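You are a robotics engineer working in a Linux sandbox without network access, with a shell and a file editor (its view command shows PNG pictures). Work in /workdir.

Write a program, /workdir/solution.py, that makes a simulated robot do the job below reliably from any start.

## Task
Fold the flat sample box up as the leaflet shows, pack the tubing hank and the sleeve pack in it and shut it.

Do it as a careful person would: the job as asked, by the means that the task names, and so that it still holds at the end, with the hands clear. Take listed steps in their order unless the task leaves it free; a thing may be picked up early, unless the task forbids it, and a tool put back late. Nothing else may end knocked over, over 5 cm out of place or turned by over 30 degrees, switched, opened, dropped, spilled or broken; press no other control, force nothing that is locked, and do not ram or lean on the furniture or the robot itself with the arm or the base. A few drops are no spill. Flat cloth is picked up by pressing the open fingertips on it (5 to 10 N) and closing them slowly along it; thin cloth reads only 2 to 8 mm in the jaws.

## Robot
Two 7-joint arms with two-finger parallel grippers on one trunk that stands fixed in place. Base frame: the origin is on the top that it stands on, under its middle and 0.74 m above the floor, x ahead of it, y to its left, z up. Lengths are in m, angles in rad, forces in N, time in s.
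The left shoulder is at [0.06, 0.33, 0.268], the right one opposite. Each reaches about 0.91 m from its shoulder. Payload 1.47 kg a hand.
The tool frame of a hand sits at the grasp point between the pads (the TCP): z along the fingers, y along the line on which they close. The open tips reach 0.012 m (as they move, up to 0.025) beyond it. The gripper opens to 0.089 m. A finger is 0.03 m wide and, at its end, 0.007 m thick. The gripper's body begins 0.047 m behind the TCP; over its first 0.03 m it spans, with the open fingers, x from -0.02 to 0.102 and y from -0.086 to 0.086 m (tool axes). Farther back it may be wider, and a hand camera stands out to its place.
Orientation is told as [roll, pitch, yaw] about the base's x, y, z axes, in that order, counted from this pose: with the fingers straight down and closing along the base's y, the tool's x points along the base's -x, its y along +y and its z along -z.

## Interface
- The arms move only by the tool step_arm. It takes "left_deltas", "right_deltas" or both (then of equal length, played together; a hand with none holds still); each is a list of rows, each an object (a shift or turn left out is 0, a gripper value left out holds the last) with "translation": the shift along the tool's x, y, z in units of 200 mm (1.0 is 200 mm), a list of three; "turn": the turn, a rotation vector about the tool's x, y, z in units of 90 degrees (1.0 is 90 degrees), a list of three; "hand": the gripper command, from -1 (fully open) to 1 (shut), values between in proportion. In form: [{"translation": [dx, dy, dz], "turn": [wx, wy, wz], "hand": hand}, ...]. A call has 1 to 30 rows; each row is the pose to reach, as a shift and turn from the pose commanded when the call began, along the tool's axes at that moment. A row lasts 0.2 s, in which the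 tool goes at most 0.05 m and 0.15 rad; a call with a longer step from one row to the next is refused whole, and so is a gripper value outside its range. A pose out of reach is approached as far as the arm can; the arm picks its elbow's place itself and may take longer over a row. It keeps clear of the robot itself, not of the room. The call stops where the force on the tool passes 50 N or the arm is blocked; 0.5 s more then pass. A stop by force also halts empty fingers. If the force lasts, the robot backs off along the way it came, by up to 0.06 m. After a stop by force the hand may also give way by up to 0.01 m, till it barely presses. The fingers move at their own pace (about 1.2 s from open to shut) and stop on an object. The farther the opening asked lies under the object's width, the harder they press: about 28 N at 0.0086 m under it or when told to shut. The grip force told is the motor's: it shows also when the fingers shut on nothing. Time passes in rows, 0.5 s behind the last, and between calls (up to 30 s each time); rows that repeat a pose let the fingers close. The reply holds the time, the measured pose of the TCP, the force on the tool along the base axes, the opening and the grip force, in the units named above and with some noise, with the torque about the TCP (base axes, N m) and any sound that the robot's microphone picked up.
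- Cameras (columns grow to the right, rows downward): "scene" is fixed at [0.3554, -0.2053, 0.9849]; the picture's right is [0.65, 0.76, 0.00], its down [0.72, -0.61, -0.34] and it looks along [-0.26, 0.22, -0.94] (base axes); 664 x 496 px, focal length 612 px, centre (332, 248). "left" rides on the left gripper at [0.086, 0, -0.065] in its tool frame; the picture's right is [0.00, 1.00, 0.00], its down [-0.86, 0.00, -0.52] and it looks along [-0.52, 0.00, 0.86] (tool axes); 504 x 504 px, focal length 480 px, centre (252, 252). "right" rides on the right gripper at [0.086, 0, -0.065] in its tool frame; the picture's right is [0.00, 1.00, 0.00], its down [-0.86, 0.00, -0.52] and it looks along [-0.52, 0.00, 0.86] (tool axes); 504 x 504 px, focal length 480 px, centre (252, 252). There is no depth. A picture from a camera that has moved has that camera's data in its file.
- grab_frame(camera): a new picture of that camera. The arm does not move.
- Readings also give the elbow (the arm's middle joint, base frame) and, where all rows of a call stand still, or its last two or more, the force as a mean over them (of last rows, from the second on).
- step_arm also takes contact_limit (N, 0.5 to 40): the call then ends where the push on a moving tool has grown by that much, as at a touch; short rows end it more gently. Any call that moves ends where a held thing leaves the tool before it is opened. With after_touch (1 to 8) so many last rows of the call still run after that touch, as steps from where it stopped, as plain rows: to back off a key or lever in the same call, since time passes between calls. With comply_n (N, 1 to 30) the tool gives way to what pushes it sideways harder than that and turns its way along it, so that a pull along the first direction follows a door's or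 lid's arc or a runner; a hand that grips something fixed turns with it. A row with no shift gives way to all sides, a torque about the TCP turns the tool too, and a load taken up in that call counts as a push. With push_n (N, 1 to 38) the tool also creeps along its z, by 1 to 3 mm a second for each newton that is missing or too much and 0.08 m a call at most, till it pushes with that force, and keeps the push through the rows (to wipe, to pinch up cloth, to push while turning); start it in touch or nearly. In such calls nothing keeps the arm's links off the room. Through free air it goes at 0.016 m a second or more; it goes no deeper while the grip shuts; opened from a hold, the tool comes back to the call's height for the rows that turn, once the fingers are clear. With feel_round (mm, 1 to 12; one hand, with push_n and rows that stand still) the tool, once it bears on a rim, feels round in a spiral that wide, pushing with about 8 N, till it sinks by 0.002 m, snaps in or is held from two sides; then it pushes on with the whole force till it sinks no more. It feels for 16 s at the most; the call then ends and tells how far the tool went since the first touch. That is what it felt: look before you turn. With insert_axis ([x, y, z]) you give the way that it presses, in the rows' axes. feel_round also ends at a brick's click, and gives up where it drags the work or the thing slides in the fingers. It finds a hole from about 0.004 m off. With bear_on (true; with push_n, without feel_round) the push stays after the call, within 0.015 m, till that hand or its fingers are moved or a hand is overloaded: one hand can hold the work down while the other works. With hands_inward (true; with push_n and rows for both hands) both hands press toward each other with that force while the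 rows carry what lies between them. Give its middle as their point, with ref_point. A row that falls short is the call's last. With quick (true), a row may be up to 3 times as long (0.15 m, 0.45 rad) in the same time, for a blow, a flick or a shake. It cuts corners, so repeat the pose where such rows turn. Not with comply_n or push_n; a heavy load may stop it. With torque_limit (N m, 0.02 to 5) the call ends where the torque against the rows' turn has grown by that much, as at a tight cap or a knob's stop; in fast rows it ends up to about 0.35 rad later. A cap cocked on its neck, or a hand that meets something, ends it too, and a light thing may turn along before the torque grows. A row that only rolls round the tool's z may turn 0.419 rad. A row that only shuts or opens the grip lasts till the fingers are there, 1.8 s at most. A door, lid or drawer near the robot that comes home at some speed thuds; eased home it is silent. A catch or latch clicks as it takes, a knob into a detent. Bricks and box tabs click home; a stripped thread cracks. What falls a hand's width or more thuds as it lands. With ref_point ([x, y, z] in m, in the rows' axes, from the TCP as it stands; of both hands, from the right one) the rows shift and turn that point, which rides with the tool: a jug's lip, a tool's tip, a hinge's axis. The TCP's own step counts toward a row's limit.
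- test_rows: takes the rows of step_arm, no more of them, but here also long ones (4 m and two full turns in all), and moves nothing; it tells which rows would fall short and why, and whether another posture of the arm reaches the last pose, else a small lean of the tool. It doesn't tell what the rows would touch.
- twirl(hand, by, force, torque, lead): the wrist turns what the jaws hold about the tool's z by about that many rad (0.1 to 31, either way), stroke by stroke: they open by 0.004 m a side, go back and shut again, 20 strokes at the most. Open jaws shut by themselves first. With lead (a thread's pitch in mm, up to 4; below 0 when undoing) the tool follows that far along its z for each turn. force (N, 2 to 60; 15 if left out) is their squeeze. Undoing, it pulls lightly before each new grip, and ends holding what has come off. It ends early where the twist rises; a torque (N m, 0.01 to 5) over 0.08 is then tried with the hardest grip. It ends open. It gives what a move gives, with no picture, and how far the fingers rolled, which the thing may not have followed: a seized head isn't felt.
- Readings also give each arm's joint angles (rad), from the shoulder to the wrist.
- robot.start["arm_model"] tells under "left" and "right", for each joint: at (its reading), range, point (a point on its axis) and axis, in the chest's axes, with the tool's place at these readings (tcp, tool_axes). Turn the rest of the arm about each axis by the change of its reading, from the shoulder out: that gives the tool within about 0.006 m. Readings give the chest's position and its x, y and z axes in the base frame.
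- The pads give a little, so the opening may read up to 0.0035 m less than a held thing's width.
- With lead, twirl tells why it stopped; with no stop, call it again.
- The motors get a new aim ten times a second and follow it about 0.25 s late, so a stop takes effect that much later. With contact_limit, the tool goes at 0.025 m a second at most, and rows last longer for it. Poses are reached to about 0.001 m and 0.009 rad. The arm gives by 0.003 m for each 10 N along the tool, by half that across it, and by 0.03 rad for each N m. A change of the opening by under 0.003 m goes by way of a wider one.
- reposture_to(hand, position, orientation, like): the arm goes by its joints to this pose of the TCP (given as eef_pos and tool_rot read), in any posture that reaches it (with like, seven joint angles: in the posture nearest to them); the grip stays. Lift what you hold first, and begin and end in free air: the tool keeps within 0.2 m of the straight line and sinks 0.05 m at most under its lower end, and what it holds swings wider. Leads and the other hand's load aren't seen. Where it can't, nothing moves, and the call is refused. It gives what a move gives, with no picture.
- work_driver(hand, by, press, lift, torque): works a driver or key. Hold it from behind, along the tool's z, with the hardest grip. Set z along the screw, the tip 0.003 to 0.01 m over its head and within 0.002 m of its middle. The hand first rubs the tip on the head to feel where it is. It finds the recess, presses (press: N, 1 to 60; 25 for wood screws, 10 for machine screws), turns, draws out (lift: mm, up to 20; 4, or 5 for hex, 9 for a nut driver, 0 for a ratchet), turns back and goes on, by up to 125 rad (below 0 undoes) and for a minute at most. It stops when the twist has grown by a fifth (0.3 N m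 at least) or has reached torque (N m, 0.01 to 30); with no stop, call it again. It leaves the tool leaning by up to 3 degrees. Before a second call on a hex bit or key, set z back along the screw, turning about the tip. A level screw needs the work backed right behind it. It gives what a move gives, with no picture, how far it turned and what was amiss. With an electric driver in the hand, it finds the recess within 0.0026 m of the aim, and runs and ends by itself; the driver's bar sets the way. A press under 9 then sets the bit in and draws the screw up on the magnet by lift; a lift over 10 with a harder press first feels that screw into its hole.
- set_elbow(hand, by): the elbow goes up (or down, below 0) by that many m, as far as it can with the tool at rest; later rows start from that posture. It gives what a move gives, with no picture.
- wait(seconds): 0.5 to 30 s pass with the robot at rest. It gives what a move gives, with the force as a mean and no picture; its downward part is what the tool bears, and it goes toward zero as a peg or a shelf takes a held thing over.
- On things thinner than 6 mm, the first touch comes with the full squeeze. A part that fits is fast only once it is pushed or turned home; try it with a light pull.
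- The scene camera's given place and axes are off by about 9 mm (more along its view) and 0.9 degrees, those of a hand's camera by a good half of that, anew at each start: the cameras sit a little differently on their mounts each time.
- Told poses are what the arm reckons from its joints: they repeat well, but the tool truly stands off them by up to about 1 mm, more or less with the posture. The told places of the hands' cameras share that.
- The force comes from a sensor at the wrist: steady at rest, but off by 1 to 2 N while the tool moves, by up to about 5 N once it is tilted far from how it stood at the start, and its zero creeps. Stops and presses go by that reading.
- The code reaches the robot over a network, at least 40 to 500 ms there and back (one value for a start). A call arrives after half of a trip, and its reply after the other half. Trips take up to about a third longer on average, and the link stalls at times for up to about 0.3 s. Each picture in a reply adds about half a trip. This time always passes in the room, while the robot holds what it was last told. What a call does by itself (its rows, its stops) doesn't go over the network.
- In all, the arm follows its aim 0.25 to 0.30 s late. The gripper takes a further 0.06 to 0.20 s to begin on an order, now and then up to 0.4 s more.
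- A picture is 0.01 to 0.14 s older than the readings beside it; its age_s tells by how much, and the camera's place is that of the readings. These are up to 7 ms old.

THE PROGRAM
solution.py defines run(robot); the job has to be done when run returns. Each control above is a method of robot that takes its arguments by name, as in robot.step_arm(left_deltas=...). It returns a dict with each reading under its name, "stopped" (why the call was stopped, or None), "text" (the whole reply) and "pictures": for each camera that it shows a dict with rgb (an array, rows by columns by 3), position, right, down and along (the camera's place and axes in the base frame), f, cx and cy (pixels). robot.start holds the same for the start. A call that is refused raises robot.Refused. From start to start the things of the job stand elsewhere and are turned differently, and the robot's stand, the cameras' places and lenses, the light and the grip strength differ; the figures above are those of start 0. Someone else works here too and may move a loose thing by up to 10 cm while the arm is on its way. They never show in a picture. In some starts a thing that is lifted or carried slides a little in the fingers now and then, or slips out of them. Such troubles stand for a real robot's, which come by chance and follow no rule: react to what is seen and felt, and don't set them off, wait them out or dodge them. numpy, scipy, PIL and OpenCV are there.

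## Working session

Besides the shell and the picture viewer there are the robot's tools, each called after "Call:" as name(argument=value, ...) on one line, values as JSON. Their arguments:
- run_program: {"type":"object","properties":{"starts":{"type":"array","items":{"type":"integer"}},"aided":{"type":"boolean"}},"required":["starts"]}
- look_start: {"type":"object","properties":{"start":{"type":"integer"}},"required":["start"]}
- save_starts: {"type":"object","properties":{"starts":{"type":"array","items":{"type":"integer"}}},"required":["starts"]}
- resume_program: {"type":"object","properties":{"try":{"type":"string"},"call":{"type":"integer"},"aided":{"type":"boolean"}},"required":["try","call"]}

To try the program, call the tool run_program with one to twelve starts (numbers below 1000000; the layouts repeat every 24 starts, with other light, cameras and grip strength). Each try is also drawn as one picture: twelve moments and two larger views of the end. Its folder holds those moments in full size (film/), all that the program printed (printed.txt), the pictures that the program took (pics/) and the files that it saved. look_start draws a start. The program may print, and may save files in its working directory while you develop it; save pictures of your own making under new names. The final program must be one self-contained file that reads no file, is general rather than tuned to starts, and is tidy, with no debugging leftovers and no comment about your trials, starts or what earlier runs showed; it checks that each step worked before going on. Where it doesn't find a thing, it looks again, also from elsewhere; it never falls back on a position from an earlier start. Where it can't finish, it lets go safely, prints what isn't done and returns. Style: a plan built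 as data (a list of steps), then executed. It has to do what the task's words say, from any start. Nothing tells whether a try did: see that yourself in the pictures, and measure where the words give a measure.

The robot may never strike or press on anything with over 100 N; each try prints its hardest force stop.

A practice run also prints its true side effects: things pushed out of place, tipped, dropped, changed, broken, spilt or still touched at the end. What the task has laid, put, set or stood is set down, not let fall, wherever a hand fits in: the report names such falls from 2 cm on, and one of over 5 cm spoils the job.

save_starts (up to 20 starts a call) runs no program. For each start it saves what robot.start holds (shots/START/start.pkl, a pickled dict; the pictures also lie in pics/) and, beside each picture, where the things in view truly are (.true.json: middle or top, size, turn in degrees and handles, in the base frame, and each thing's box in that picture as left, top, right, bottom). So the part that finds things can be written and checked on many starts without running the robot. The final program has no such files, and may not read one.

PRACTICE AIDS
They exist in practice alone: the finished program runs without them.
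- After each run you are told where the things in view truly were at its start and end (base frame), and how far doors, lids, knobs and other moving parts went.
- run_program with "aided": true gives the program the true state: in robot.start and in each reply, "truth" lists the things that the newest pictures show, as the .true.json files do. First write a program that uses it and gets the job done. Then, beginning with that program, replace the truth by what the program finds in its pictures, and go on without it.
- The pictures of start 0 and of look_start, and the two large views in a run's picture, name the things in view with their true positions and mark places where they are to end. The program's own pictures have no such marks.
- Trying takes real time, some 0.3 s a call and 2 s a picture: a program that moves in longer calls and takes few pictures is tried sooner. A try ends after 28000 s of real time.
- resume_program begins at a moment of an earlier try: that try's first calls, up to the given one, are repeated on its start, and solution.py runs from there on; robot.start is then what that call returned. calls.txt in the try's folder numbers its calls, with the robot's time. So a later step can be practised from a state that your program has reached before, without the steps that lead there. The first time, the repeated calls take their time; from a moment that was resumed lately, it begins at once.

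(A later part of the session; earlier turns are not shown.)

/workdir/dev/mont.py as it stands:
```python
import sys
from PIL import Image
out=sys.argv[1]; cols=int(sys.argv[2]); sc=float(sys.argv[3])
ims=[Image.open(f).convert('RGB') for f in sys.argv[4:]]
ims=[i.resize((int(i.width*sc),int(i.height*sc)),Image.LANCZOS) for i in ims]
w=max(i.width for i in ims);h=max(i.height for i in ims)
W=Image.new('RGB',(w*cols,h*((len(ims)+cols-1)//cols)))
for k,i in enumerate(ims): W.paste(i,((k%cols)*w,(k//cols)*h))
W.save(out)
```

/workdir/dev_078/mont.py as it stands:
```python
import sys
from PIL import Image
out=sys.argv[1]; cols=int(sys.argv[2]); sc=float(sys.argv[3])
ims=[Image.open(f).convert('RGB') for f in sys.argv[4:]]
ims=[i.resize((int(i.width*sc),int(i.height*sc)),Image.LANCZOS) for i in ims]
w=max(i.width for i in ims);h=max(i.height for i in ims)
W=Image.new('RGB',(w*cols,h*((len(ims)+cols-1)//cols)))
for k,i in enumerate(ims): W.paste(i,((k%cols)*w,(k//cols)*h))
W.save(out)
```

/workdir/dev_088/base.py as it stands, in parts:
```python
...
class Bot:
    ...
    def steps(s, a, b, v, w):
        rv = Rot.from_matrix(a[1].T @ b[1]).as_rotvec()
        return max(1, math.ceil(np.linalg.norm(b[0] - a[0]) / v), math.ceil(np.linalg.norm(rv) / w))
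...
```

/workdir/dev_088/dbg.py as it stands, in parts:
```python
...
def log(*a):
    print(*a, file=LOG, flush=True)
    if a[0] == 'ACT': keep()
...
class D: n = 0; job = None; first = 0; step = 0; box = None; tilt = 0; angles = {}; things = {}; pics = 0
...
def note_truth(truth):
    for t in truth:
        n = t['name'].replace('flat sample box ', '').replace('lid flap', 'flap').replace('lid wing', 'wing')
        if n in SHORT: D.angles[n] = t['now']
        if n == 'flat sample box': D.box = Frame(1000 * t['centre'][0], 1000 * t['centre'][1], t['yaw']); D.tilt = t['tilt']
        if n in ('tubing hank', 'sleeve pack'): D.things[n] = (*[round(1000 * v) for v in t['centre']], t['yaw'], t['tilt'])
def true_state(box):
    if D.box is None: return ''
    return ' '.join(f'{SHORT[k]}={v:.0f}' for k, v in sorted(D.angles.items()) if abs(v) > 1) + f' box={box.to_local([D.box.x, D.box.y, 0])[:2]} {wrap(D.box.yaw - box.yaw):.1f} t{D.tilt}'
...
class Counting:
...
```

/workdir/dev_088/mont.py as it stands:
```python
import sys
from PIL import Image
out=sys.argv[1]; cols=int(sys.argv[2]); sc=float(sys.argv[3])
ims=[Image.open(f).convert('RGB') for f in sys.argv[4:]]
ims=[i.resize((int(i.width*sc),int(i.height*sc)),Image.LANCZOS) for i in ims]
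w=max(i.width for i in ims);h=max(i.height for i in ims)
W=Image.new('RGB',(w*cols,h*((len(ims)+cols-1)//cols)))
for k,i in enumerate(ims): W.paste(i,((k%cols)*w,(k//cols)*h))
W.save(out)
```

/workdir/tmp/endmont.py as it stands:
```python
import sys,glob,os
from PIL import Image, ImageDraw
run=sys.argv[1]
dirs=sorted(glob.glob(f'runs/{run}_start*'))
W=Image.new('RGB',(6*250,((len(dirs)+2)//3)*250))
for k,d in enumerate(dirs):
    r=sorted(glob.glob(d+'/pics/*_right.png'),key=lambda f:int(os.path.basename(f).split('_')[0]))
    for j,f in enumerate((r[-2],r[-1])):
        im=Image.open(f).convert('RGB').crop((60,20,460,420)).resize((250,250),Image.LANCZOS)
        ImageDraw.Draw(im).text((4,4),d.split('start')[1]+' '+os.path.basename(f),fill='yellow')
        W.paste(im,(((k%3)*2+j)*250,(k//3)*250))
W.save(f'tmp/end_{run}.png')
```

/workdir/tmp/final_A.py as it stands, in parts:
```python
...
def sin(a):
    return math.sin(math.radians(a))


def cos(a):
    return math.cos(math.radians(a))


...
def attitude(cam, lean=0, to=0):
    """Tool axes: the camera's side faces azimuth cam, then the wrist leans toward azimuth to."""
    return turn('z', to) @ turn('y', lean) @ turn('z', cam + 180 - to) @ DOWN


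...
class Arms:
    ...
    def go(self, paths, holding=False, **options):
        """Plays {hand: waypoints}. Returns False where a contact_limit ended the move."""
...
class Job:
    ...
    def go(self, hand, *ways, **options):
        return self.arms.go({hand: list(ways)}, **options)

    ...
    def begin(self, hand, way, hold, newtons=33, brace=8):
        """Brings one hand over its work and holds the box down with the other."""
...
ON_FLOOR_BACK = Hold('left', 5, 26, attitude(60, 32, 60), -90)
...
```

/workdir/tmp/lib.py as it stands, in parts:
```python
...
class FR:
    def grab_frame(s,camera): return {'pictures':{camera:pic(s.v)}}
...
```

```bash
cd /workdir
python3 tmp/endmont.py 091; grep -n "" runs/091_start120/calls.txt | sed -n 255,444p | awk '{printf "%s:%s:%s ", $1,$2,substr($4,1,4)}' | sed 's/[0-9]*:\([0-9]*\):/\1@/g'; echo; ls runs/091_start120/pics/*.png | xargs -n1 basename | tail -32 | tr '\n' ' '; cat dev/mkx.sh; cat dev/dbg.py; cat dev/z1.py
```

```text
255@501.9:step 256@508.5:step 257@510.0:step 258@512.6:step 259@519.2:step 260@525.4:step 261@527.9:step 262@530.5:step 263@532.5:repo 264@534.1:repo 265@536.3:step 266@536.3:grab 267@536.4:grab 268@540.7:step 269@544.7:repo 270@546.6:repo 271@546.6:grab 272@548.4:step 273@551.0:step 274@552.6:step 275@554.6:step 276@554.7:grab 277@559.5:step 278@563.7:step 279@567.0:step 280@569.3:step 281@571.1:step 282@572.7:step 283@574.3:step 284@576.4:step 285@578.0:step 286@579.6:step 287@581.2:step 288@583.0:step 289@586.2:step 290@589.0:repo 291@590.9:repo 292@592.9:step 293@592.9:grab 294@593.0:grab 295@600.4:step 296@604.4:repo 297@606.4:repo 298@606.4:grab 299@608.1:step 300@610.8:step 301@612.4:step 302@614.8:step 303@616.2:step 304@616.3:grab 305@620.9:step 306@624.5:step 307@627.3:step 308@629.5:step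 309@631.4:step 310@633.4:step 311@639.8:step 312@641.2:step 313@643.2:step 314@649.9:step 315@650.7:step 316@653.6:step 317@656.6:repo 318@658.5:repo 319@660.8:step 320@660.8:grab 321@660.9:grab 322@667.8:step 323@671.8:repo 324@673.8:repo 325@673.8:grab 326@675.5:step 327@678.1:step 328@679.8:step 329@682.0:step 330@683.4:step 331@683.5:grab 332@688.1:step 333@691.8:step 334@694.6:step 335@696.9:step 336@698.7:step 337@700.5:step 338@702.3:step 339@703.7:step 340@705.8:step 341@712.4:step 342@713.2:step 343@716.0:step 344@719.0:repo 345@720.9:repo 346@722.9:step 347@723.0:grab 348@723.1:grab 349@731.7:step 350@734.2:repo 351@735.5:repo 352@735.6:grab 353@737.1:step 354@739.5:step 355@741.0:step 356@743.6:step 357@744.8:step 358@746.6:step 359@748.0:repo 360@750.5:repo 361@752.3:step 362@752.3:grab 363@752.4:grab 364@756.1:step 365@760.1:repo 366@762.0:repo 367@762.1:grab 368@764.0:step 369@766.7:step 370@768.3:step 371@770.4:step 372@770.4:grab 373@775.2:step 374@778.9:step 375@781.7:step 376@783.9:step 377@785.8:step 378@787.6:step 379@794.0:step 380@795.4:step 381@798.0:step 382@804.6:step 383@805.5:step 384@808.3:step 385@811.3:repo 386@813.2:repo 387@815.2:step 388@815.3:grab 389@815.4:grab 390@821.8:step 391@825.8:repo 392@827.8:repo 393@827.8:grab 394@829.7:step 395@832.4:step 396@834.0:step 397@836.0:step 398@837.2:step 399@837.3:grab 400@841.8:step 401@845.5:step 402@848.3:step 403@850.5:step 404@852.3:step 405@854.2:step 406@860.6:step 407@862.6:step 408@864.6:step 409@871.3:step 410@872.1:step 411@874.8:step 412@877.8:repo 413@881.0:repo 414@883.0:step 415@883.1:grab 416@883.2:grab 417@891.0:step 418@895.0:repo 419@896.9:repo 420@897.0:grab 421@898.7:step 422@901.3:step 423@903.0:step 424@905.0:step 425@905.0:grab 426@909.7:step 427@913.3:step 428@916.1:step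 429@918.8:step 430@920.2:step 431@921.0:step 432@923.4:step 433@925.4:step 434@927.0:step 435@928.4:step 436@931.0:step 437@937.6:step 438@938.4:step 439@941.2:step 440@944.3:repo 441@946.2:repo 442@948.3:step 443@948.3:grab 444@948.4:grab 
282_right.png 287_right.png 292_right.png 310_left.png 311_right.png 315_right.png 320_right.png 339_left.png 340_right.png 344_right.png 350_right.png 368_left.png 369_right.png 373_right.png 379_right.png 396_left.png 397_right.png 402_right.png 412_left.png 413_right.png 417_right.png 423_right.png 440_left.png 441_right.png 445_right.png 451_right.png 468_left.png 469_right.png 473_right.png 479_right.png 497_left.png 498_right.png #!/bin/bash
# mkx.sh extra.py  try:call ... ; builds a solution that resumes at any of these moments (told apart by the robot's time) and runs experiment(job, robot)
cd /workdir; X=$1; shift
{ cat dev/core.py dev/model.py dev/plan.py dev/eyes.py dev/job.py dev/steps.py dev/dbg.py
echo "STATES = {"
for m in "$@"; do t=${m%:*}; c=${m#*:}
 tm=$(python3 -c "
import re,sys
for l in open('runs/$t/calls.txt'):
    if re.match(r'\s*$c\b',l): print(re.findall(r'(\d+\.\d+)',l)[0]); break")
 echo "  $tm: $(grep "^($c, " runs/$t/state.txt | tail -1),"
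done; echo "}"
cat <<'Q'
def run(robot):
    note_truth(robot.start.get('truth', []))
    D.n, D.first, box, angles, things, packed, mounts = STATES[min(STATES, key=lambda t: abs(t - robot.start['time']))]
    robot = Counting(robot); D.n -= 1; robot.start = robot.wait(seconds=0.5); by = {t.name: t for t in THINGS}
    job = Job(robot); job.box = Frame(*box); job.angles = angles; job.things = {by[k]: Frame(*v) for k, v in things.items()}; job.packed = {by[k] for k in packed}
    job.eyes.mounts = {h: np.array(v[0]) for h, v in mounts.items()}; job.eyes.table = {h: np.float32(v[1]) for h, v in mounts.items()}
    D.step = D.first
    def spy(*cams, keys=None):
        D.angles = {}
        for c in cams or ('scene',): note_truth(robot._r.grab_frame(camera=c).get('truth', [])); D.pics += 1
        log(f'   SPY pic{D.pics}', true_state(job.box))
    job.spy = spy
    try: experiment(job, robot)
    except Exception as e: log('NOTE CRASH', repr(e)[:100], [(f.name, f.lineno) for f in traceback.extract_tb(e.__traceback__)][1:][-4:])
Q
cat $X; } > solution.py; python3 -m py_compile solution.py; grep -A$# "^STATES" solution.py | cut -c1-60; date


# ---- DEV
import pickle, traceback
np.set_printoptions(precision=1, suppress=True)
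LOG = open('log.txt', 'w')
def log(*a):
    print(*a, file=LOG, flush=True)
    if a[0] == 'ACT': keep()
SHORT = {'right side': 'RS', 'left side': 'LS', 'right front ear': 'RFE', 'left front ear': 'LFE', 'right back ear': 'RBE', 'left back ear': 'LBE',
         'front wall': 'FW', 'wall top': 'WT', 'inner wall': 'IW', 'back wall': 'BW', 'lid': 'LID', 'flap': 'FLAP', 'right wing': 'RW', 'left wing': 'LW'}
STATE = open('state.txt', 'w'); VIEWS = open('views.txt', 'w')
class D: n = 0; job = None; first = 0; step = 0; box = None; tilt = 0; angles = {}; things = {}; pics = 0
def DBG(arms, hands, q=False):
    f = D.job.box or Frame(); r = arms.reply
    s = f"#{D.n} {r['time']:.0f}s"
    for h in [*hands, *(arms.bearing - set(hands))]:
        m = arms.measured(h)
        s += f" | {h[0]} {f.to_local(m.tip)} e{(m.tip - arms.aim[h].tip) @ f.axes} F{arms.force(h) @ f.axes} g{arms.gap(h):.1f}"
        if abs(r[h + "_joint angles"][0]) > 2.4 or r[h + "_joint angles"][5] < 0: s += ' q' + str(np.round(np.degrees(r[h + '_joint angles'])).astype(int))
    extra = [l[:230] for l in r['text'].split('\n') if not l.startswith(('left_', 'right_', 'chest', 'time', 'stops so', 'left joints', 'right joints'))]
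    log(s.replace('  ', ' ').replace('  ', ' ').replace('[ ', '['), *extra)
def tup(f): return f and (float(f.x), float(f.y), float(f.yaw))
def keep():
    j = D.job
    print(repr((D.n, D.step, tup(j.box), {k: float(v) for k, v in j.angles.items()}, {t.name: tup(f) for t, f in j.things.items()}, [t.name for t in j.packed],
                {h: (np.array(v).tolist(), np.array(j.eyes.table.get(h, 0)).tolist()) for h, v in getattr(j.eyes, 'mounts', {}).items()})), file=STATE, flush=True)
def note_truth(truth):
    for t in truth:
        n = t['name'].replace('flat sample box ', '').replace('lid flap', 'flap').replace('lid wing', 'wing')
        if n in SHORT: D.angles[n] = t['now']
        if n == 'flat sample box': D.box = Frame(1000 * t['centre'][0], 1000 * t['centre'][1], t['yaw']); D.tilt = t['tilt']
        if n in ('tubing hank', 'sleeve pack'): D.things[n] = (*[round(1000 * v) for v in t['centre']], t['yaw'], t['tilt'])
def true_state(box):
    if D.box is None: return ''
    return ' '.join(f'{SHORT[k]}={v:.0f}' for k, v in sorted(D.angles.items()) if abs(v) > 1) + f' box={box.to_local([D.box.x, D.box.y, 0])[:2]} {wrap(D.box.yaw - box.yaw):.1f} t{D.tilt}'
def shoot(robot, arms, hand): return robot.grab_frame(camera=hand)
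class Counting:
    def __init__(self, robot): self._r = robot; self.start = robot.start; self.Refused = robot.Refused
    def __getattr__(self, name):
        def call(**k):
            D.n += 1; r = getattr(self._r, name)(**k)
            if name == 'grab_frame':
                note_truth(r.get('truth', [])); a = D.job.arms; j = D.job; D.pics += 1
                print(repr(dict(n=D.n, pic=D.pics, hand=k['camera'], step=D.step, by=[f.name for f in traceback.extract_stack()][-6:-1], box=tup(D.box), tilt=D.tilt, angles=D.angles, things=D.things,
                                belief=(tup(j.box), {k: round(float(v), 1) for k, v in j.angles.items()}),
                                hands={h: (a.measured(h).tip.round(2).tolist(), a.measured(h).axes.round(5).tolist(), round(a.gap(h), 1)) for h in HANDS})), file=VIEWS, flush=True)
            return r
        return call
_run, _Job = run, Job
if hasattr(Eyes, 'top_line'):
    _follow, _find, _confirms = Eyes.follow, Eyes.find, Eyes.confirms
    def follow(self, views, box, *a):
        r = _follow(self, views, box, *a)
        if not r: log(f'#{D.n} NOTE not seen', round(self.share, 2)); return r
        est = ' '.join(f'{SHORT[k]}={v:.0f}' for k, v in sorted(r[1].items()) if abs(v) > 5)
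        if D.box: log(f'#{D.n} SEE', true_state(box)); log('   EST', est.lower(), f'err {r[0].to_local([D.box.x, D.box.y, 0])[:2]} {wrap(D.box.yaw - r[0].yaw):.1f} share {self.share:.2f}')
        else: log(f'#{D.n} SEE', est, f'box={box.to_local([r[0].x, r[0].y, 0])[:2]} {wrap(r[0].yaw - box.yaw):.1f} t0'); log(f'   EST share {self.share:.2f}')
        return r
    def find(self, views, thing, last=None):
        r = _find(self, views, thing, last)
        if traceback.extract_stack()[-2].name != 'note_things' or (r and (not last or not r.near(last, 8))): log('   FIND', thing.name, r and np.array(tup(r)), D.things.get(thing.name), self.stats if not r else '')
        return r
    def confirms(self, *a):
        r = _confirms(self, *a)
        if not r or self.wrong[0] < 0.6: log('   CONFIRM', r, *self.wrong)
        return r
    Eyes.follow, Eyes.find, Eyes.confirms = follow, find, confirms
RESUME = None
def run(robot):
    global Job
    note_truth(robot.start.get('truth', []))
    robot = Counting(robot)
    if RESUME:
        D.n, D.first, box, angles, things, packed, mounts = RESUME; robot.start = robot.wait(seconds=0.5); by = {t.name: t for t in THINGS}
        job = _Job(robot); job.box = Frame(*box); job.angles = angles; job.things = {by[k]: Frame(*v) for k, v in things.items()}; job.packed = {by[k] for k in packed}
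        if mounts: job.eyes.mounts = {h: np.array(v[0]) for h, v in mounts.items()}; job.eyes.table = {h: np.float32(v[1]) for h, v in mounts.items()}
        job.loose = [n for n in job.loose if not any(n in s.locks for s in PLAN[:D.first])]
        init = _Job.__init__; _Job.__init__ = lambda self, r: (self.__dict__.update(job.__dict__), setattr(D, 'job', self), None)[-1]
    try: _run(robot); robot.wait(seconds=20)
    except Exception as e: log('NOTE CRASH', repr(e)[:100], [(f.name, f.lineno) for f in traceback.extract_tb(e.__traceback__)][1:][-4:])
MODELS = {'left': {'point': [[0.06, 0.33, 0.0], [0.06, 0.33, 0.0], [0.0168, 0.3661, 0.2876], [0.0567, 0.3335, 0.2977], [0.3275, 0.1122, 0.2663], [0.3275, 0.1122, 0.2663], [0.3863, 0.064, 0.1693]], 'axis': [[0.0, 0.0, -1.0], [0.6409, 0.7676, 0.0], [0.1476, -0.1232, -0.9814], [0.6327, 0.7744, -0.0021], [-0.7366, 0.6027, 0.307], [0.6331, 0.774, -0.0004], [-0.0002, 0.0007, 1.0]], 'at': [0.69569, -0.19338, -0.01082, 2.07624, -0.00175, 1.25821, -2.45585]}, 'right': {'point': [[0.06, -0.33, 0.0], [0.06, -0.33, 0.0], [0.0391, -0.2806, 0.2881], [0.0887, -0.2966, 0.2944], [0.4092, -0.4172, 0.2166], [0.4092, -0.4172, 0.2166], [0.4795, -0.4465, 0.1196]], 'axis': [[0.0, 0.0, 1.0], [0.9209, 0.3897, 0.0], [-0.0713, 0.1684, 0.9831], [0.3194, 0.9376, -0.1375], [0.8338, -0.347, -0.4293], [0.384, 0.9233, -0.0006], [0.0009, -0.001, -1.0]], 'at': [-1.17042, -0.18396, 0.8505, 2.14117, 0.15219, 1.12574, 2.74924]}}
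def experiment(self, robot):
    if D.first == 6:
        gap = 29
        def astride(y, z, lean, **options):
            middle = np.array([-10, y + gap / 2 * cos(lean), z + gap / 2 * sin(lean)])
            return self.at(middle, attitude(0, lean, -90), gap=gap, **options)
        self.begin('right', astride(-150, 50, 55), ON_FLOOR_BACK)
        self.go('right', astride(-150, 50, 55), astride(-135, 28, 55), astride(-110, 26, 55, step=10), astride(-67, 27, 55, step=4, wait=2))
        self.spy('left', 'scene')
        for y, z, lean in ((-66.5, 24, 42), (-66, 20, 33), (-65.7, 17.5, 24), (-65.5, 15, 15), (-66, 14, 0)):
            self.go('right', astride(y, z, lean, step=2)); self.spy('left', 'scene')
    else:
        gap = 76
        def astride(back, lid, along, lean, step=40, wait=0):
            axes, angles = attitude(180, lean, 90), {'back wall': back, 'lid': lid}
            if back + lid + lean < 90:
                rear = on_panel('lid', angles, [10, 222, 0]) + (118 - along) * axes[:, 2]
            else:
                rear = on_panel('lid', angles, [10, 103 + along, 0])
            return self.at(rear - gap / 2 * axes[:, 1] + shortening(gap) * axes[:, 2], axes, gap=gap, step=step, wait=wait)
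        back, lid = self.angles['back wall'] - 8, max(0, self.angles['lid'] - 8)
        start = astride(back, lid, 92, 0).shifted(8 * heading(self.box.yaw + 90))
        self.begin('left', start, ON_SIDE_TOP, 27, 2)
        self.spy('left', 'scene', 'right')
        self.go('left', start, *[astride(row[0], max(lid, row[1]), *row[2:]) for row in SWEEP if row[0] > back + 2])
        self.go('left', *[astride(*row) for row in TUCK[:6]], contact_limit=16); self.spy('scene', 'right')
        for row in TUCK[6:]:
            ok = self.go('left', astride(*row), contact_limit=16); self.spy('scene', 'right')
            if not ok: break
```

```bash
cd /workdir && P=runs/091_start120/pics; python3 dev/mont.py tmp/m.png 4 0.75 $P/282_right.png $P/311_right.png $P/340_right.png $P/369_right.png $P/397_right.png $P/413_right.png $P/441_right.png $P/498_right.png; cat $P/311_right.json | head -c 600
```

```text
{"position": [0.3116, -0.2083, 0.3518], "right": [-0.9063, -0.4227, -0.0035], "down": [-0.3555, 0.7577, 0.5473], "along": [-0.2286, 0.4973, -0.837], "f": 480.0, "cx": 252.0, "cy": 252.0, "age_s": 0.025}
```

View /workdir/tmp/m.png

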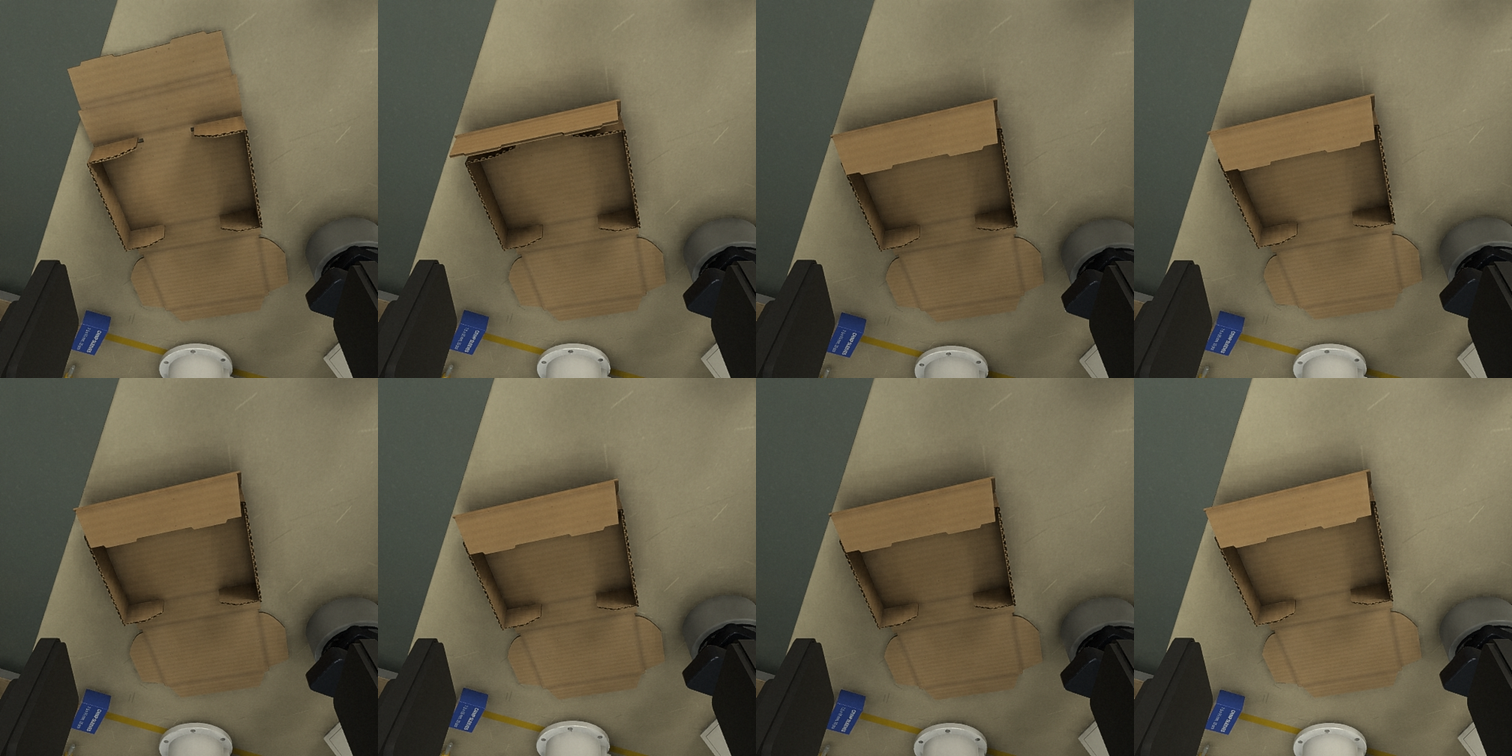

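```bash
cd /workdir && for d in runs/089_start* runs/087_start*; do echo -n "$(basename $d): "; awk '/^ACT/{on=($0~/roll_in/)} on&&/SEE/{s=""; for(i=1;i<=NF;i++) if($i~/^(FW|WT|IW|LFE|RFE|LS|RS)=/) s=s" "$i; printf "[%s ] ", s}' $d/log.txt; echo; done; grep -n "^ACT" runs/089_start48/log.txt | cut -c1-60 | sed -n 1,30p | tr '\n' ';'
```

```text
089_start48: [ FW=89 IW=93 LFE=90 LS=90 RFE=90 RS=92 WT=86 ] 
089_start49: [ FW=52 IW=15 LFE=90 LS=90 RFE=88 RS=92 WT=54 ] [ FW=89 IW=92 LFE=90 LS=90 RFE=90 RS=92 WT=87 ] 
089_start50: [ FW=52 IW=14 LFE=90 LS=90 RFE=90 RS=92 WT=54 ] [ FW=89 IW=88 LFE=90 LS=90 RFE=90 RS=92 WT=91 ] 
089_start53: [ FW=52 IW=20 LFE=89 LS=90 RFE=90 RS=92 WT=54 ] [ FW=89 IW=90 LFE=90 LS=90 RFE=90 RS=92 WT=89 ] 
089_start55: [ FW=89 IW=94 LFE=90 LS=90 RFE=90 RS=92 WT=85 ] 
089_start56: [ FW=89 IW=91 LFE=90 LS=90 RFE=90 RS=92 WT=88 ] 
089_start58: [ FW=89 IW=91 LFE=90 LS=90 RFE=90 RS=92 WT=88 ] 
089_start61: [ FW=52 IW=19 LFE=90 LS=90 RFE=90 RS=92 WT=54 ] [ FW=89 IW=85 LFE=90 LS=90 RFE=90 RS=92 WT=94 ] 
089_start62: [ FW=89 IW=92 LFE=90 LS=90 RFE=90 RS=92 WT=87 ] 
089_start66: [ FW=89 IW=92 LFE=90 LS=90 RFE=90 RS=90 WT=86 ] 
089_start69: [ FW=52 IW=23 LFE=89 LS=90 RFE=90 RS=92 WT=54 ] [ FW=89 IW=88 LFE=90 LS=90 RFE=90 RS=92 WT=91 ] 
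089_start70: [ FW=52 IW=22 LFE=90 LS=90 RFE=89 RS=92 WT=54 ] [ FW=89 IW=91 LFE=90 LS=90 RFE=90 RS=92 WT=88 ] 
087_start28: [ FW=52 IW=22 LFE=90 LS=90 RFE=89 RS=92 WT=54 ] [ FW=89 IW=88 LFE=90 LS=90 RFE=90 RS=92 WT=91 ] 
087_start33: [ FW=52 IW=24 LFE=89 LS=90 RFE=90 RS=92 WT=54 ] [ FW=89 IW=92 LFE=90 LS=90 RFE=90 RS=92 WT=87 ] 
087_start35: [ FW=89 IW=91 LFE=90 LS=90 RFE=90 RS=92 WT=88 ] 
087_start36: [ FW=52 IW=23 LFE=89 LS=91 RFE=90 RS=92 WT=55 ] [ FW=52 IW=24 LFE=89 LS=90 RFE=89 RS=92 WT=56 ] [ FW=89 IW=87 LFE=90 LS=90 RFE=90 RS=92 WT=92 ] 
087_start38: 
087_start39: [ FW=89 IW=91 LFE=90 LS=90 RFE=90 RS=92 WT=88 ] 
087_start40: [ FW=89 IW=94 LFE=90 LS=90 RFE=90 RS=92 WT=85 ] 
087_start41: [ FW=52 IW=20 LFE=89 LS=90 RFE=89 RS=92 WT=54 ] [ FW=89 IW=90 LFE=90 LS=90 RFE=89 RS=92 WT=89 ] 
087_start43: [ FW=89 IW=94 LFE=90 LS=90 RFE=90 RS=92 WT=84 ] 
087_start44: [ FW=89 IW=88 LFE=90 LS=90 RFE=90 RS=92 WT=91 ] 
087_start45: [ FW=89 IW=95 LFE=90 LS=90 RFE=90 RS=92 WT=84 ] 
087_start47: [ FW=52 IW=22 LFE=89 LS=90 RFE=90 RS=92 WT=55 ] [ FW=89 IW=91 LFE=90 LS=90 RFE=90 RS=92 WT=88 ] 
1:ACT survey;19:ACT put_aside sleeve pack;44:ACT move_box ;62:ACT move_box ;78:ACT fold right side  ;106:ACT fold left side  ;134:ACT fold_ears  ;153:ACT fold_ears  ;172:ACT move_box ;187:ACT fold front wall  ;210:ACT fold front wall  ;236:ACT roll_in ;262:ACT move_box ;277:ACT fold left wing  ;304:ACT fold flap  ;330:ACT fold right wing  ;356:ACT lift_lid ;376:ACT raise_back_wall ;393:ACT pack tubing hank   ;418:ACT pack tubing hank   ;444:ACT pack sleeve pack   ;470:ACT shut_lid ;
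```

```bash
cd /workdir && sed -n 232,261p runs/089_start48/log.txt | cut -c1-150; echo ......; awk '/^ACT/{on=($0~/roll_in/)} on' runs/089_start49/log.txt | cut -c1-150 | grep -v "^#[0-9]* [0-9]*s | l" 
```

```text
#240 527s | r [-47.1 -116.9 265.9] e[0. 0. 0.] F[-0.4 0.2 -0.3] g0.0
#241 529s | l [108.5 82. 265.9] e[-0.4 -0.1 -0.4] F[-0.1 0.1 0.1] g88.8 | r [-46.9 -116.9 265.8] e[0.2 -0. -0.1] F[-0.5 0.2 -0.1] g88.5
#243 SEE FW=52 IW=2 LBE=90 LFE=90 LS=90 RBE=89 RFE=90 RS=92 WT=39 box=[0.2 0.3] -0.1 t0
   EST fw=50 lbe=88 lfe=94 ls=91 rbe=92 rfe=90 rs=91 wt=41 err [ 0.3 -0.3] 0.1 share 0.98
ACT roll_in 
#244 539s | r [-46.4 -117.7 265.7] e[0.2 -0. -0.2] F[-0.7 0.1 0.2] g28.8 | l [108.5 81.7 265.8] e[-0.4 -0.1 -0.5] F[-0.1 0.2 0.1] g0.0
#245 543s | r [-10.5 -142. 148.9] e[0. 0. 0.] F[-0.4 -0.3 0.3] g28.8
#246 545s | l [4.9 26.3 149.8] e[0. 0. 0.] F[0. 0.1 0. ] g0.0
#248 547s | l [5.4 25.3 55.5] e[0.4 -0.7 -0.7] F[0. 0.2 -0.1] g0.0 q[131 -30 -64 170 64 -19 93]
#249 550s | l [5.2 25.4 15.3] e[0.2 -0.6 0.1] F[0.1 0. 0.1] g0.0 q[152 -40 -92 171 45 -34 100]
#250 552s | l [5.6 25.2 10.6] e[0.6 -0.8 2.4] F[0.8 2. 8.1] g0.0 q[154 -42 -95 171 44 -35 100]
#251 554s | l [5.6 25.1 10.2] e[-0.9 -1.5 8.8] F[0.9 7.7 32.5] g0.0 q[154 -42 -95 171 43 -36 100]
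   CONFIRM True 0.54 0.7 -0.5
#253 559s | r [-9.5 -59.3 40.1] e[0.5 -0.6 1.2] F[-0.6 -2.7 1.9] g28.8
#254 563s | r [-8.5 -51.9 17.8] e[1.5 -0.4 3.8] F[-0.3 -2.4 5.9] g30.0
#255 566s | r [-8.8 -51.8 4.4] e[1.2 0.7 2.4] F[0.2 -1.1 3.9] g30.5
#256 568s | r [-9.2 -55.8 4.2] e[0.8 1.7 0.7] F[1.5 2.9 0.9] g24.1
#257 570s | r [-9.1 -59.9 4.4] e[0.9 0.1 0.9] F[0.3 1.2 4. ] g15.7
#258 572s | r [-9.3 -62.7 4.5] e[0.7 -2.2 1. ] F[0.7 -4.8 3.6] g9.2
#259 579s | r [-9.5 -62.7 4.5] e[0.5 -2.2 1. ] F[0.6 -4.8 3.6] g9.2
#260 580s | r [-10.1 -61.4 4.2] e[-0.1 -0.4 0.7] F[-0.1 0.3 0.3] g36.4
#261 582s | r [-10.2 -60.7 81.3] e[-0.2 0.3 1.3] F[-0.4 0.2 -0.1] g36.4
#262 589s | r [-10.2 -57.8 61.9] e[-0.2 0.2 0.7] F[-0.3 0.3 -0.2] g0.0 heard: click, click
#263 590s | r [-9.8 -57.8 71.1] e[0.2 0.2 1.1] F[-0.1 0.4 0. ] g0.0
#264 593s | l [6.8 32. 149.9] e[0. -0.6 0.2] F[0.2 0.1 0.2] g0.0 | r [-11.2 -64.2 149.9] e[-0.1 0.7 0.2] F[-0.2 0.4 0.1] g0.0
#265 596s | r [-46.7 -115.9 265.4] e[0. 0. 0.] F[-0.3 0.5 -0.1] g0.0
#266 598s | l [108.7 83.5 265.9] e[0. 0. 0.] F[-0.4 -0. 0.3] g0.0
#267 600s | l [108.7 83.5 265.8] e[0. -0.1 -0.1] F[-0.4 0.2 0.2] g88.8 | r [-46.7 -115.8 265.8] e[0. 0. 0.4] F[-0.3 0.1 -0.1] g88.8
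#269 SEE FW=89 IW=93 LBE=90 LFE=90 LS=90 RBE=89 RFE=90 RS=92 WT=86 box=[0.5 0.1] 0.1 t0
   EST fw=91 iw=91 lbe=88 lfe=94 ls=92 rbe=93 rfe=90 rs=91 wt=87 err [1.1 1. ] 0.3 share 0.97
......
ACT roll_in 
#245 545s | r [-47.3 -118.8 265.6] e[0. -0.3 0.2] F[-0. -0.1 -0.3] g28.7 | l [105.8 82.9 265.4] e[0.2 0.1 -0.3] F[-0.6 1.3 -0.2] g0.0
#246 549s | r [-10. -142.3 149.3] e[0. 0. 0.] F[-0.2 0. -0.3] g28.7
#255 567s | r [-10.1 -59.1 39.6] e[-0.1 -0.4 0.7] F[-0.3 -3.2 1.4] g28.7
#256 571s | r [-9.1 -51.5 21.7] e[0.9 0. 7.7] F[-5.8 -3.6 19.2] g35.7
#257 574s | r [-8.9 -51.3 22.2] e[1.1 0.2 8.2] F[-0. -0.5 1.1] g88.7
NOTE roll_in the inner wall did not go down
#259 579s | r [-47.1 -119. 265.9] e[0. 0. 0.] F[0.3 -0.1 -0.4] g88.7
#263 SEE FW=52 IW=15 LBE=90 LFE=90 LS=90 RBE=89 RFE=88 RS=92 WT=54 box=[ 0.6 -1. ] -0.2 t0
   EST bw=-5 fw=49 lbe=93 lfe=94 ls=95 lid=5 rbe=91 rfe=90 rs=95 wt=71 err [ 0.4 -0.3] -0.3 share 0.92
ACT roll_in 
#264 595s | r [-47.3 -118.1 265.8] e[0.1 0.3 -0.1] F[0. -0.1 0. ] g29.3 | l [105.9 83.5 265.7] e[-0.1 0. -0.6] F[-0.8 0.9 0. ] g0.0
#265 600s | r [-10.2 -142.2 143. ] e[0. 0. 0.] F[0. -0. -0.3] g29.3
#274 617s | r [-9.4 -59.5 39.4] e[0.6 -0.8 0.6] F[-0. -3.4 1.5] g29.3
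#275 621s | r [-8.4 -51.1 16.9] e[1.6 0.4 2.9] F[-0. -1.9 4.5] g30.4
#276 624s | r [-8.3 -51.1 4.4] e[1.7 1.4 2.4] F[0.5 -0.1 3.9] g30.4
#277 626s | r [-8.9 -54.9 3.9] e[1.1 2.6 0.4] F[3.4 3.2 -1.1] g24.1
#278 628s | r [-8.8 -58.7 4.4] e[1.2 1.3 0.9] F[0.8 2.7 1.3] g17.7
#279 630s | r [-9.2 -62.2 4.4] e[0.8 -1.7 0.9] F[2.5 -5. 0.4] g9.6
#280 632s | r [-9.5 -62.1 4.3] e[0.5 -1.6 0.8] F[2.9 -4.6 -0.5] g9.3
#281 634s | r [-9.6 -60.2 4.2] e[0.4 0.8 0.7] F[0.1 -0.1 -0.2] g36.5
#282 636s | r [-10.2 -60.5 80.5] e[-0.2 0.5 0.5] F[-0.2 -0.3 -0.5] g36.5
#283 643s | r [-10.4 -57.1 62.3] e[-0.4 0.9 1.1] F[0.2 0. -0.3] g0.0 heard: click, click
#284 644s | r [-10. -57.6 70.7] e[0. 0.4 0.7] F[0.1 -0.2 -0.5] g0.0
#286 650s | r [-47.2 -117.2 265.7] e[0. 0. 0.] F[-0.1 0.2 -0.3] g0.0
#290 SEE FW=89 IW=92 LBE=90 LFE=90 LS=90 RBE=89 RFE=90 RS=92 WT=87 box=[ 0.6 -0.6] -0.3 t0
   EST fw=91 iw=91 lbe=93 lfe=94 ls=95 rbe=91 rfe=90 rs=95 wt=87 err [1.3 0.8] 0.3 share 0.91
```

```bash
cd /workdir && cat > dev/mky.sh <<'EOF'
#!/bin/bash
# mky.sh extra.py ; builds a solution for an AIDED resume of an unaided try: box and angles come from the truth, then experiment(job, robot)
cd /workdir
{ cat dev/core.py dev/model.py dev/plan.py dev/eyes.py dev/job.py dev/steps.py dev/dbg.py
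cat <<'Q'
def run(robot):
    robot = Counting(robot); robot.start = robot.wait(seconds=0.5)
    job = Job(robot); job.confirm = lambda hand: None
    def spy(*cams):
        D.angles = {}
        for c in cams or ('scene',): note_truth(robot._r.grab_frame(camera=c).get('truth', [])); D.pics += 1
        log(f'   SPY pic{D.pics}', true_state(job.box or D.box))
    def adopt():
        spy('left', 'right'); job.box = D.box; job.angles.update(D.angles)
    job.spy, job.adopt = spy, adopt
    adopt()
    try: experiment(job, robot)
    except Exception as e: log('NOTE CRASH', repr(e)[:100], [(f.name, f.lineno) for f in traceback.extract_tb(e.__traceback__)][1:][-4:])
Q
cat $1; } > solution.py; python3 -m py_compile solution.py; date
EOF
cat > dev/z2.py <<'EOF'
def experiment(self, robot):
    gap = 29
    def astride(y, z, lean, **options):
        middle = np.array([-10, y + gap / 2 * cos(lean), z + gap / 2 * sin(lean)])
        return self.at(middle, attitude(0, lean, -90), gap=gap, **options)
    def at(y, z, **options):
        return self.at([-10, y, z], attitude(0), **options)
    spy = lambda: self.spy('left', 'scene', 'right')
    self.begin('right', astride(-150, 50, 55), ON_FLOOR_BACK)
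    self.go('right', astride(-150, 50, 55), astride(-135, 28, 55), astride(-110, 26, 55, step=10), astride(-67, 27, 55, step=4, wait=2))
    spy()
    self.go('right', *[astride(y, z, lean, step=2) for y, z, lean in ((-66.5, 24, 42), (-66, 20, 33), (-65.5, 15, 15), (-66, 14, 0))])
    spy()
    self.go('right', astride(-67, 9, 0, step=1.5), astride(-67, 2, 0, step=1.5, wait=2))
    spy()
    for opening, y in ((19, -57.5), (12, -60), *[(6, -60.5), (0, -60.5)] * 3):
        if self.arms.order['right'] != 0 or self.arms.gap('right') > 12:
            self.go('right', at(y, 3.5, gap=opening, step=1.5, wait=4)); spy()
    for k in range(3):
        self.go('right', at(-61, 3.5, gap=20)); spy()
        self.go('right', at(-61, 16, step=4)); 
        self.go('right', at(-61, 16, gap=0, wait=3)); spy()
        self.go('right', at(-61, 3.5, step=1, wait=3)); spy()
    self.go('right', at(-61, 3.5, gap=36)); spy()
EOF
grep -n "DEV" dev/core.py dev/job.py | cut -c1-140 | head; bash dev/mky.sh dev/z2.py
```

```text
dev/core.py:232:            DBG(self, paths)  # DEV
dev/core.py:262:        DBG(self, [hand], q=True)  # DEV
dev/job.py:69:        D.job = self  # DEV
dev/job.py:85:        log('ACT', act.__name__, *[getattr(a, 'panel', getattr(a, 'name', '')) for a in args])  # DEV
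dev/job.py:91:            log('NOTE', act.__name__, str(why)[:150])  # DEV
dev/job.py:145:                    log('NOTE refused', hand, str(why)[:120])  # DEV
dev/job.py:474:        log('NOTE carry', hand, grip, lean, round(source.yaw), round(goal.yaw), round(clear))  # DEV
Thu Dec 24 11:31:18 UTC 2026
```

Call:
resume_program(try="runs/091_start120", call=294, aided=true)

```text
start 120: the program ran to its end; ended at 673 s after 84 calls; force stops 0; side effects: flat box is still touched; picture: runs/092_start120/film.png
truly, at the start (base frame, m): flat sample box middle [0.168, -0.045, 0.002], turned 58.0 degrees; tubing hank middle [0.191, -0.287, 0.009], turned -128.0 degrees; flat sample box inside top [0.166, -0.044, 0.003], turned 58.0 degrees; sleeve pack middle [0.202, 0.204, 0.013], turned 30.0 degrees; flat sample box right front ear middle [0.293, -0.005, 0.002], turned to -0.0 degrees (shut 90.0, open 0.0); flat sample box right side middle [0.221, 0.041, 0.002], turned to 0.0 degrees (shut 90.0, open 0.0); flat sample box inner wall middle [0.277, -0.114, 0.002], turned to 0.0 degrees (shut 90.0, open 0.0); flat sample box wall top middle [0.258, -0.102, 0.002], turned to -0.0 degrees (shut 90.0, open 0.0); flat sample box left front ear middle [0.186, -0.176, 0.002], turned to -0.0 degrees (shut 90.0, open 0.0); flat sample box front wall middle [0.239, -0.09, 0.002], turned to -0.0 degrees (shut 90.0, open 0.0); flat sample box right back ear middle [0.15, 0.084, 0.002], turned to 0.0 degrees (shut 90.0, open 0.0); flat sample box left side middle [0.114, -0.131, 0.002], turned to 0.0 degrees (shut 90.0, open 0.0); flat sample box back wall middle [0.096, -0.001, 0.002], turned to -0.0 degrees (shut 90.0, open 0.0); flat sample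 box right lid wing middle [0.076, 0.119, 0.002], turned to 0.0 degrees (shut 90.0, open 0.0)
truly, at the end (base frame, m): flat sample box middle [0.241, -0.01, 0.001], turned 38.0 degrees; tubing hank middle [0.191, -0.287, 0.009], turned -128.0 degrees; flat sample box inside top [0.24, -0.009, 0.003], turned 38.0 degrees; sleeve pack middle [0.253, 0.305, 0.013], turned 90.0 degrees; flat sample box wall top middle [0.278, -0.058, 0.041], turned to 77.6 degrees (shut 90.0, open 0.0); flat sample box inner wall middle [0.276, -0.055, 0.023], turned to 101.1 degrees (shut 90.0, open 0.0); flat sample box front wall middle [0.28, -0.061, 0.021], turned to 89.4 degrees (shut 90.0, open 0.0); flat sample box right back ear middle [0.25, 0.074, 0.02], turned to 89.2 degrees (shut 90.0, open 0.0); flat sample box back wall middle [0.189, 0.056, 0.001], turned to 0.3 degrees (shut 90.0, open 0.0); flat sample box left back ear middle [0.157, 0.002, 0.021], turned to 89.2 degrees (shut 90.0, open 0.0); flat sample box right side middle [0.305, 0.04, 0.021], turned to 91.9 degrees (shut 90.0, open 0.0); flat sample box left side middle [0.177, -0.06, 0.021], turned to 90.2 degrees (shut 90.0, open 0.0); flat sample box lid middle [0.141, 0.118, 0.002], turned to -0.1 degrees (shut 90.0, open 0.0); flat sample box left lid wing middle [0.068, 0.064, 0.002], turned to 0.1 degrees (shut 90.0, open 0.0); flat sample box lid flap middle [0.096, 0.176, 0.002], turned to 0.1 degrees (shut 90.0, open 0.0); leaflet middle [-0.203, -0.003, 0.133], turned 94.0 degrees
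truly, parts that move: flat sample box right front ear turns from 90 (shut) to 0 (open) degrees: -0 at the start, -74.7 to 145.5 on the way, 89.4 at the end; flat sample box right side turns from 90 (shut) to 0 (open) degrees: 0 at the start, 0 to 159.2 on the way, 91.9 at the end; flat sample box inner wall turns from 90 (shut) to 0 (open) degrees: 0 at the start, -1.3 to 120.6 on the way, 101.1 at the end; flat sample box wall top turns from 90 (shut) to 0 (open) degrees: -0 at the start, -0 to 97.5 on the way, 77.6 at the end; flat sample box left front ear turns from 90 (shut) to 0 (open) degrees: -0 at the start, -75.1 to 144.5 on the way, 89.3 at the end; flat sample box front wall turns from 90 (shut) to 0 (open) degrees: -0 at the start, -0.1 to 91.1 on the way, 89.4 at the end; flat sample box right back ear turns from 90 (shut) to 0 (open) degrees: 0 at the start, -74.7 to 117.6 on the way, 89.2 at the end; flat sample box left side turns from 90 (shut) to 0 (open) degrees: 0 at the start, 0 to 159.4 on the way, 90.2 at the end
```

```bash
cd /workdir; cut -c1-140 runs/092_start120/log.txt | sed 's/ LBE=[0-9]*//; s/ RBE=[0-9]*//; s/ LS=9[012]//; s/ RS=9[012]//' | sed -n 8,100p
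```

```text
#8 610s | l [5.1 26. 10.3] e[-1.8 -2.2 10.6] F[-1.7 4.2 26.6] g0.0
#9 612s | l [5.2 26. 10.2] e[-1.1 -1.6 12. ] F[-0.6 8.2 33.8] g0.0
#10 616s | r [-9.8 -59.7 39.2] e[0.2 -1. 0.4] F[-2.3 -0.4 0. ] g28.8
   SPY pic5 FW=86 IW=71 LFE=89 RFE=89 WT=38 box=[-0.6 -0.8] 0.0 t0
#11 620s | r [-10.1 -52.3 15.3] e[-0.1 -0.8 1.3] F[-0. -4.3 3. ] g29.5
   SPY pic8 FW=90 IW=85 WT=59 box=[ 0.2 -1.4] 0.0 t0
#12 623s | r [-9.8 -52.4 3.5] e[0.2 0.1 1.5] F[-2.2 -3.1 7.4] g29.5
   SPY pic11 FW=89 IW=88 WT=57 box=[ 0.2 -1.4] 0.0 t0
#13 626s | r [-9.8 -57.3 4. ] e[0.2 0.2 0.5] F[0.5 -2.2 2.5] g20.1
   SPY pic14 FW=89 IW=103 WT=59 box=[ 0.2 -1.4] 0.0 t0
#14 630s | r [-9. -58.8 4.2] e[1. 1.2 0.7] F[-0.8 -3.9 4.4] g12.7 stopped in row 6 (right hand): the held thing left the tool; the commanded
#15 631s | l [5.5 25.6 9.9] e[-0.8 -1.9 11.6] F[2.4 9.4 35.1] g0.0
#16 632s | r [-9.4 -59. 4.2] e[0.6 1. 0.7] F[2.1 -0.6 2.4] g12.7
   SPY pic17 FW=90 IW=108 WT=67 box=[0. 0.] 0.0 t0
#17 634s | r [-9.5 -61.4 4. ] e[0.5 -0.9 0.5] F[2.7 -1.3 2.2] g9.3
   SPY pic20 FW=90 IW=112 WT=68 box=[0. 0.] 0.0 t0
#18 641s | r [-9.8 -61.6 4. ] e[0.2 -1.1 0.5] F[2.3 -2. 2.7] g9.3
   SPY pic23 FW=90 IW=111 WT=69 box=[0. 0.] 0.0 t0
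#19 643s | r [-10.3 -60. 3.8] e[-0.3 1. 0.3] F[0.8 -0.5 3.8] g20.5
   SPY pic26 FW=89 IW=102 WT=68 box=[0. 0.] 0.0 t0
#20 644s | r [-11.2 -60.1 14.9] e[-1.2 0.9 -1.1] F[-0.2 2.5 -0.6] g20.8
#21 646s | r [-11.1 -62. 15.6] e[-1.1 -1. -0.4] F[-0. -1.2 0.8] g9.3
   SPY pic29 FW=90 IW=113 WT=67 box=[-0.6 -0.8] 0.0 t0
#22 651s | r [-9.7 -62.3 12.2] e[0.3 -1.3 8.7] F[-13.4 -6.2 32.3] g9.3
   SPY pic32 FW=90 IW=105 WT=75 box=[-0.6 -0.8] 0.0 t0
#23 652s | r [-10.4 -60.7 3.7] e[-0.4 0.3 0.2] F[-4.2 -2.7 12.9] g20.5
   SPY pic35 FW=90 IW=104 WT=75 box=[-0.6 -0.8] 0.0 t0
#24 654s | r [-10.6 -60.7 15.6] e[-0.6 0.3 -0.4] F[0.4 -0.1 0. ] g20.5
#25 656s | r [-11. -62.4 15.6] e[-1. -1.4 -0.4] F[0.9 -2.7 0.9] g9.3
   SPY pic38 FW=90 IW=106 WT=74 box=[-0.6 -0.8] 0.0 t0
#26 660s | r [-9.2 -62.1 11.6] e[0.8 -1.1 8.1] F[-12.7 -7.7 33.1] g9.3
   SPY pic41 FW=90 IW=103 WT=78 box=[-0.6 -0.8] 0.0 t0
#27 662s | r [-9.2 -62.2 11.6] e[0.8 -1.2 8.1] F[0.3 0.1 0.3] g20.5
   SPY pic44 FW=89 IW=102 WT=77 box=[-1.2 -1.6] 0.0 t0
#28 664s | r [-10.4 -60.6 15.6] e[-0.4 0.4 -0.4] F[0.7 0.2 -0.3] g20.5
#29 666s | r [-11.2 -62.5 15.3] e[-1.2 -1.5 -0.7] F[0.9 -3.4 0.8] g9.3
   SPY pic47 FW=90 IW=104 WT=76 box=[-1.2 -1.6] 0.0 t0
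#30 670s | r [-9.4 -62.5 11.4] e[0.6 -1.5 7.9] F[-13. -7.8 33.3] g9.3
   SPY pic50 FW=90 IW=102 WT=79 box=[-1.2 -1.6] 0.0 t0
#31 672s | r [-9.4 -62.7 11.4] e[0.6 -1.7 7.9] F[0.3 -0.2 0.1] g36.3
   SPY pic53 FW=89 IW=101 WT=78 box=[-1.2 -1.6] 0.0 t0
```

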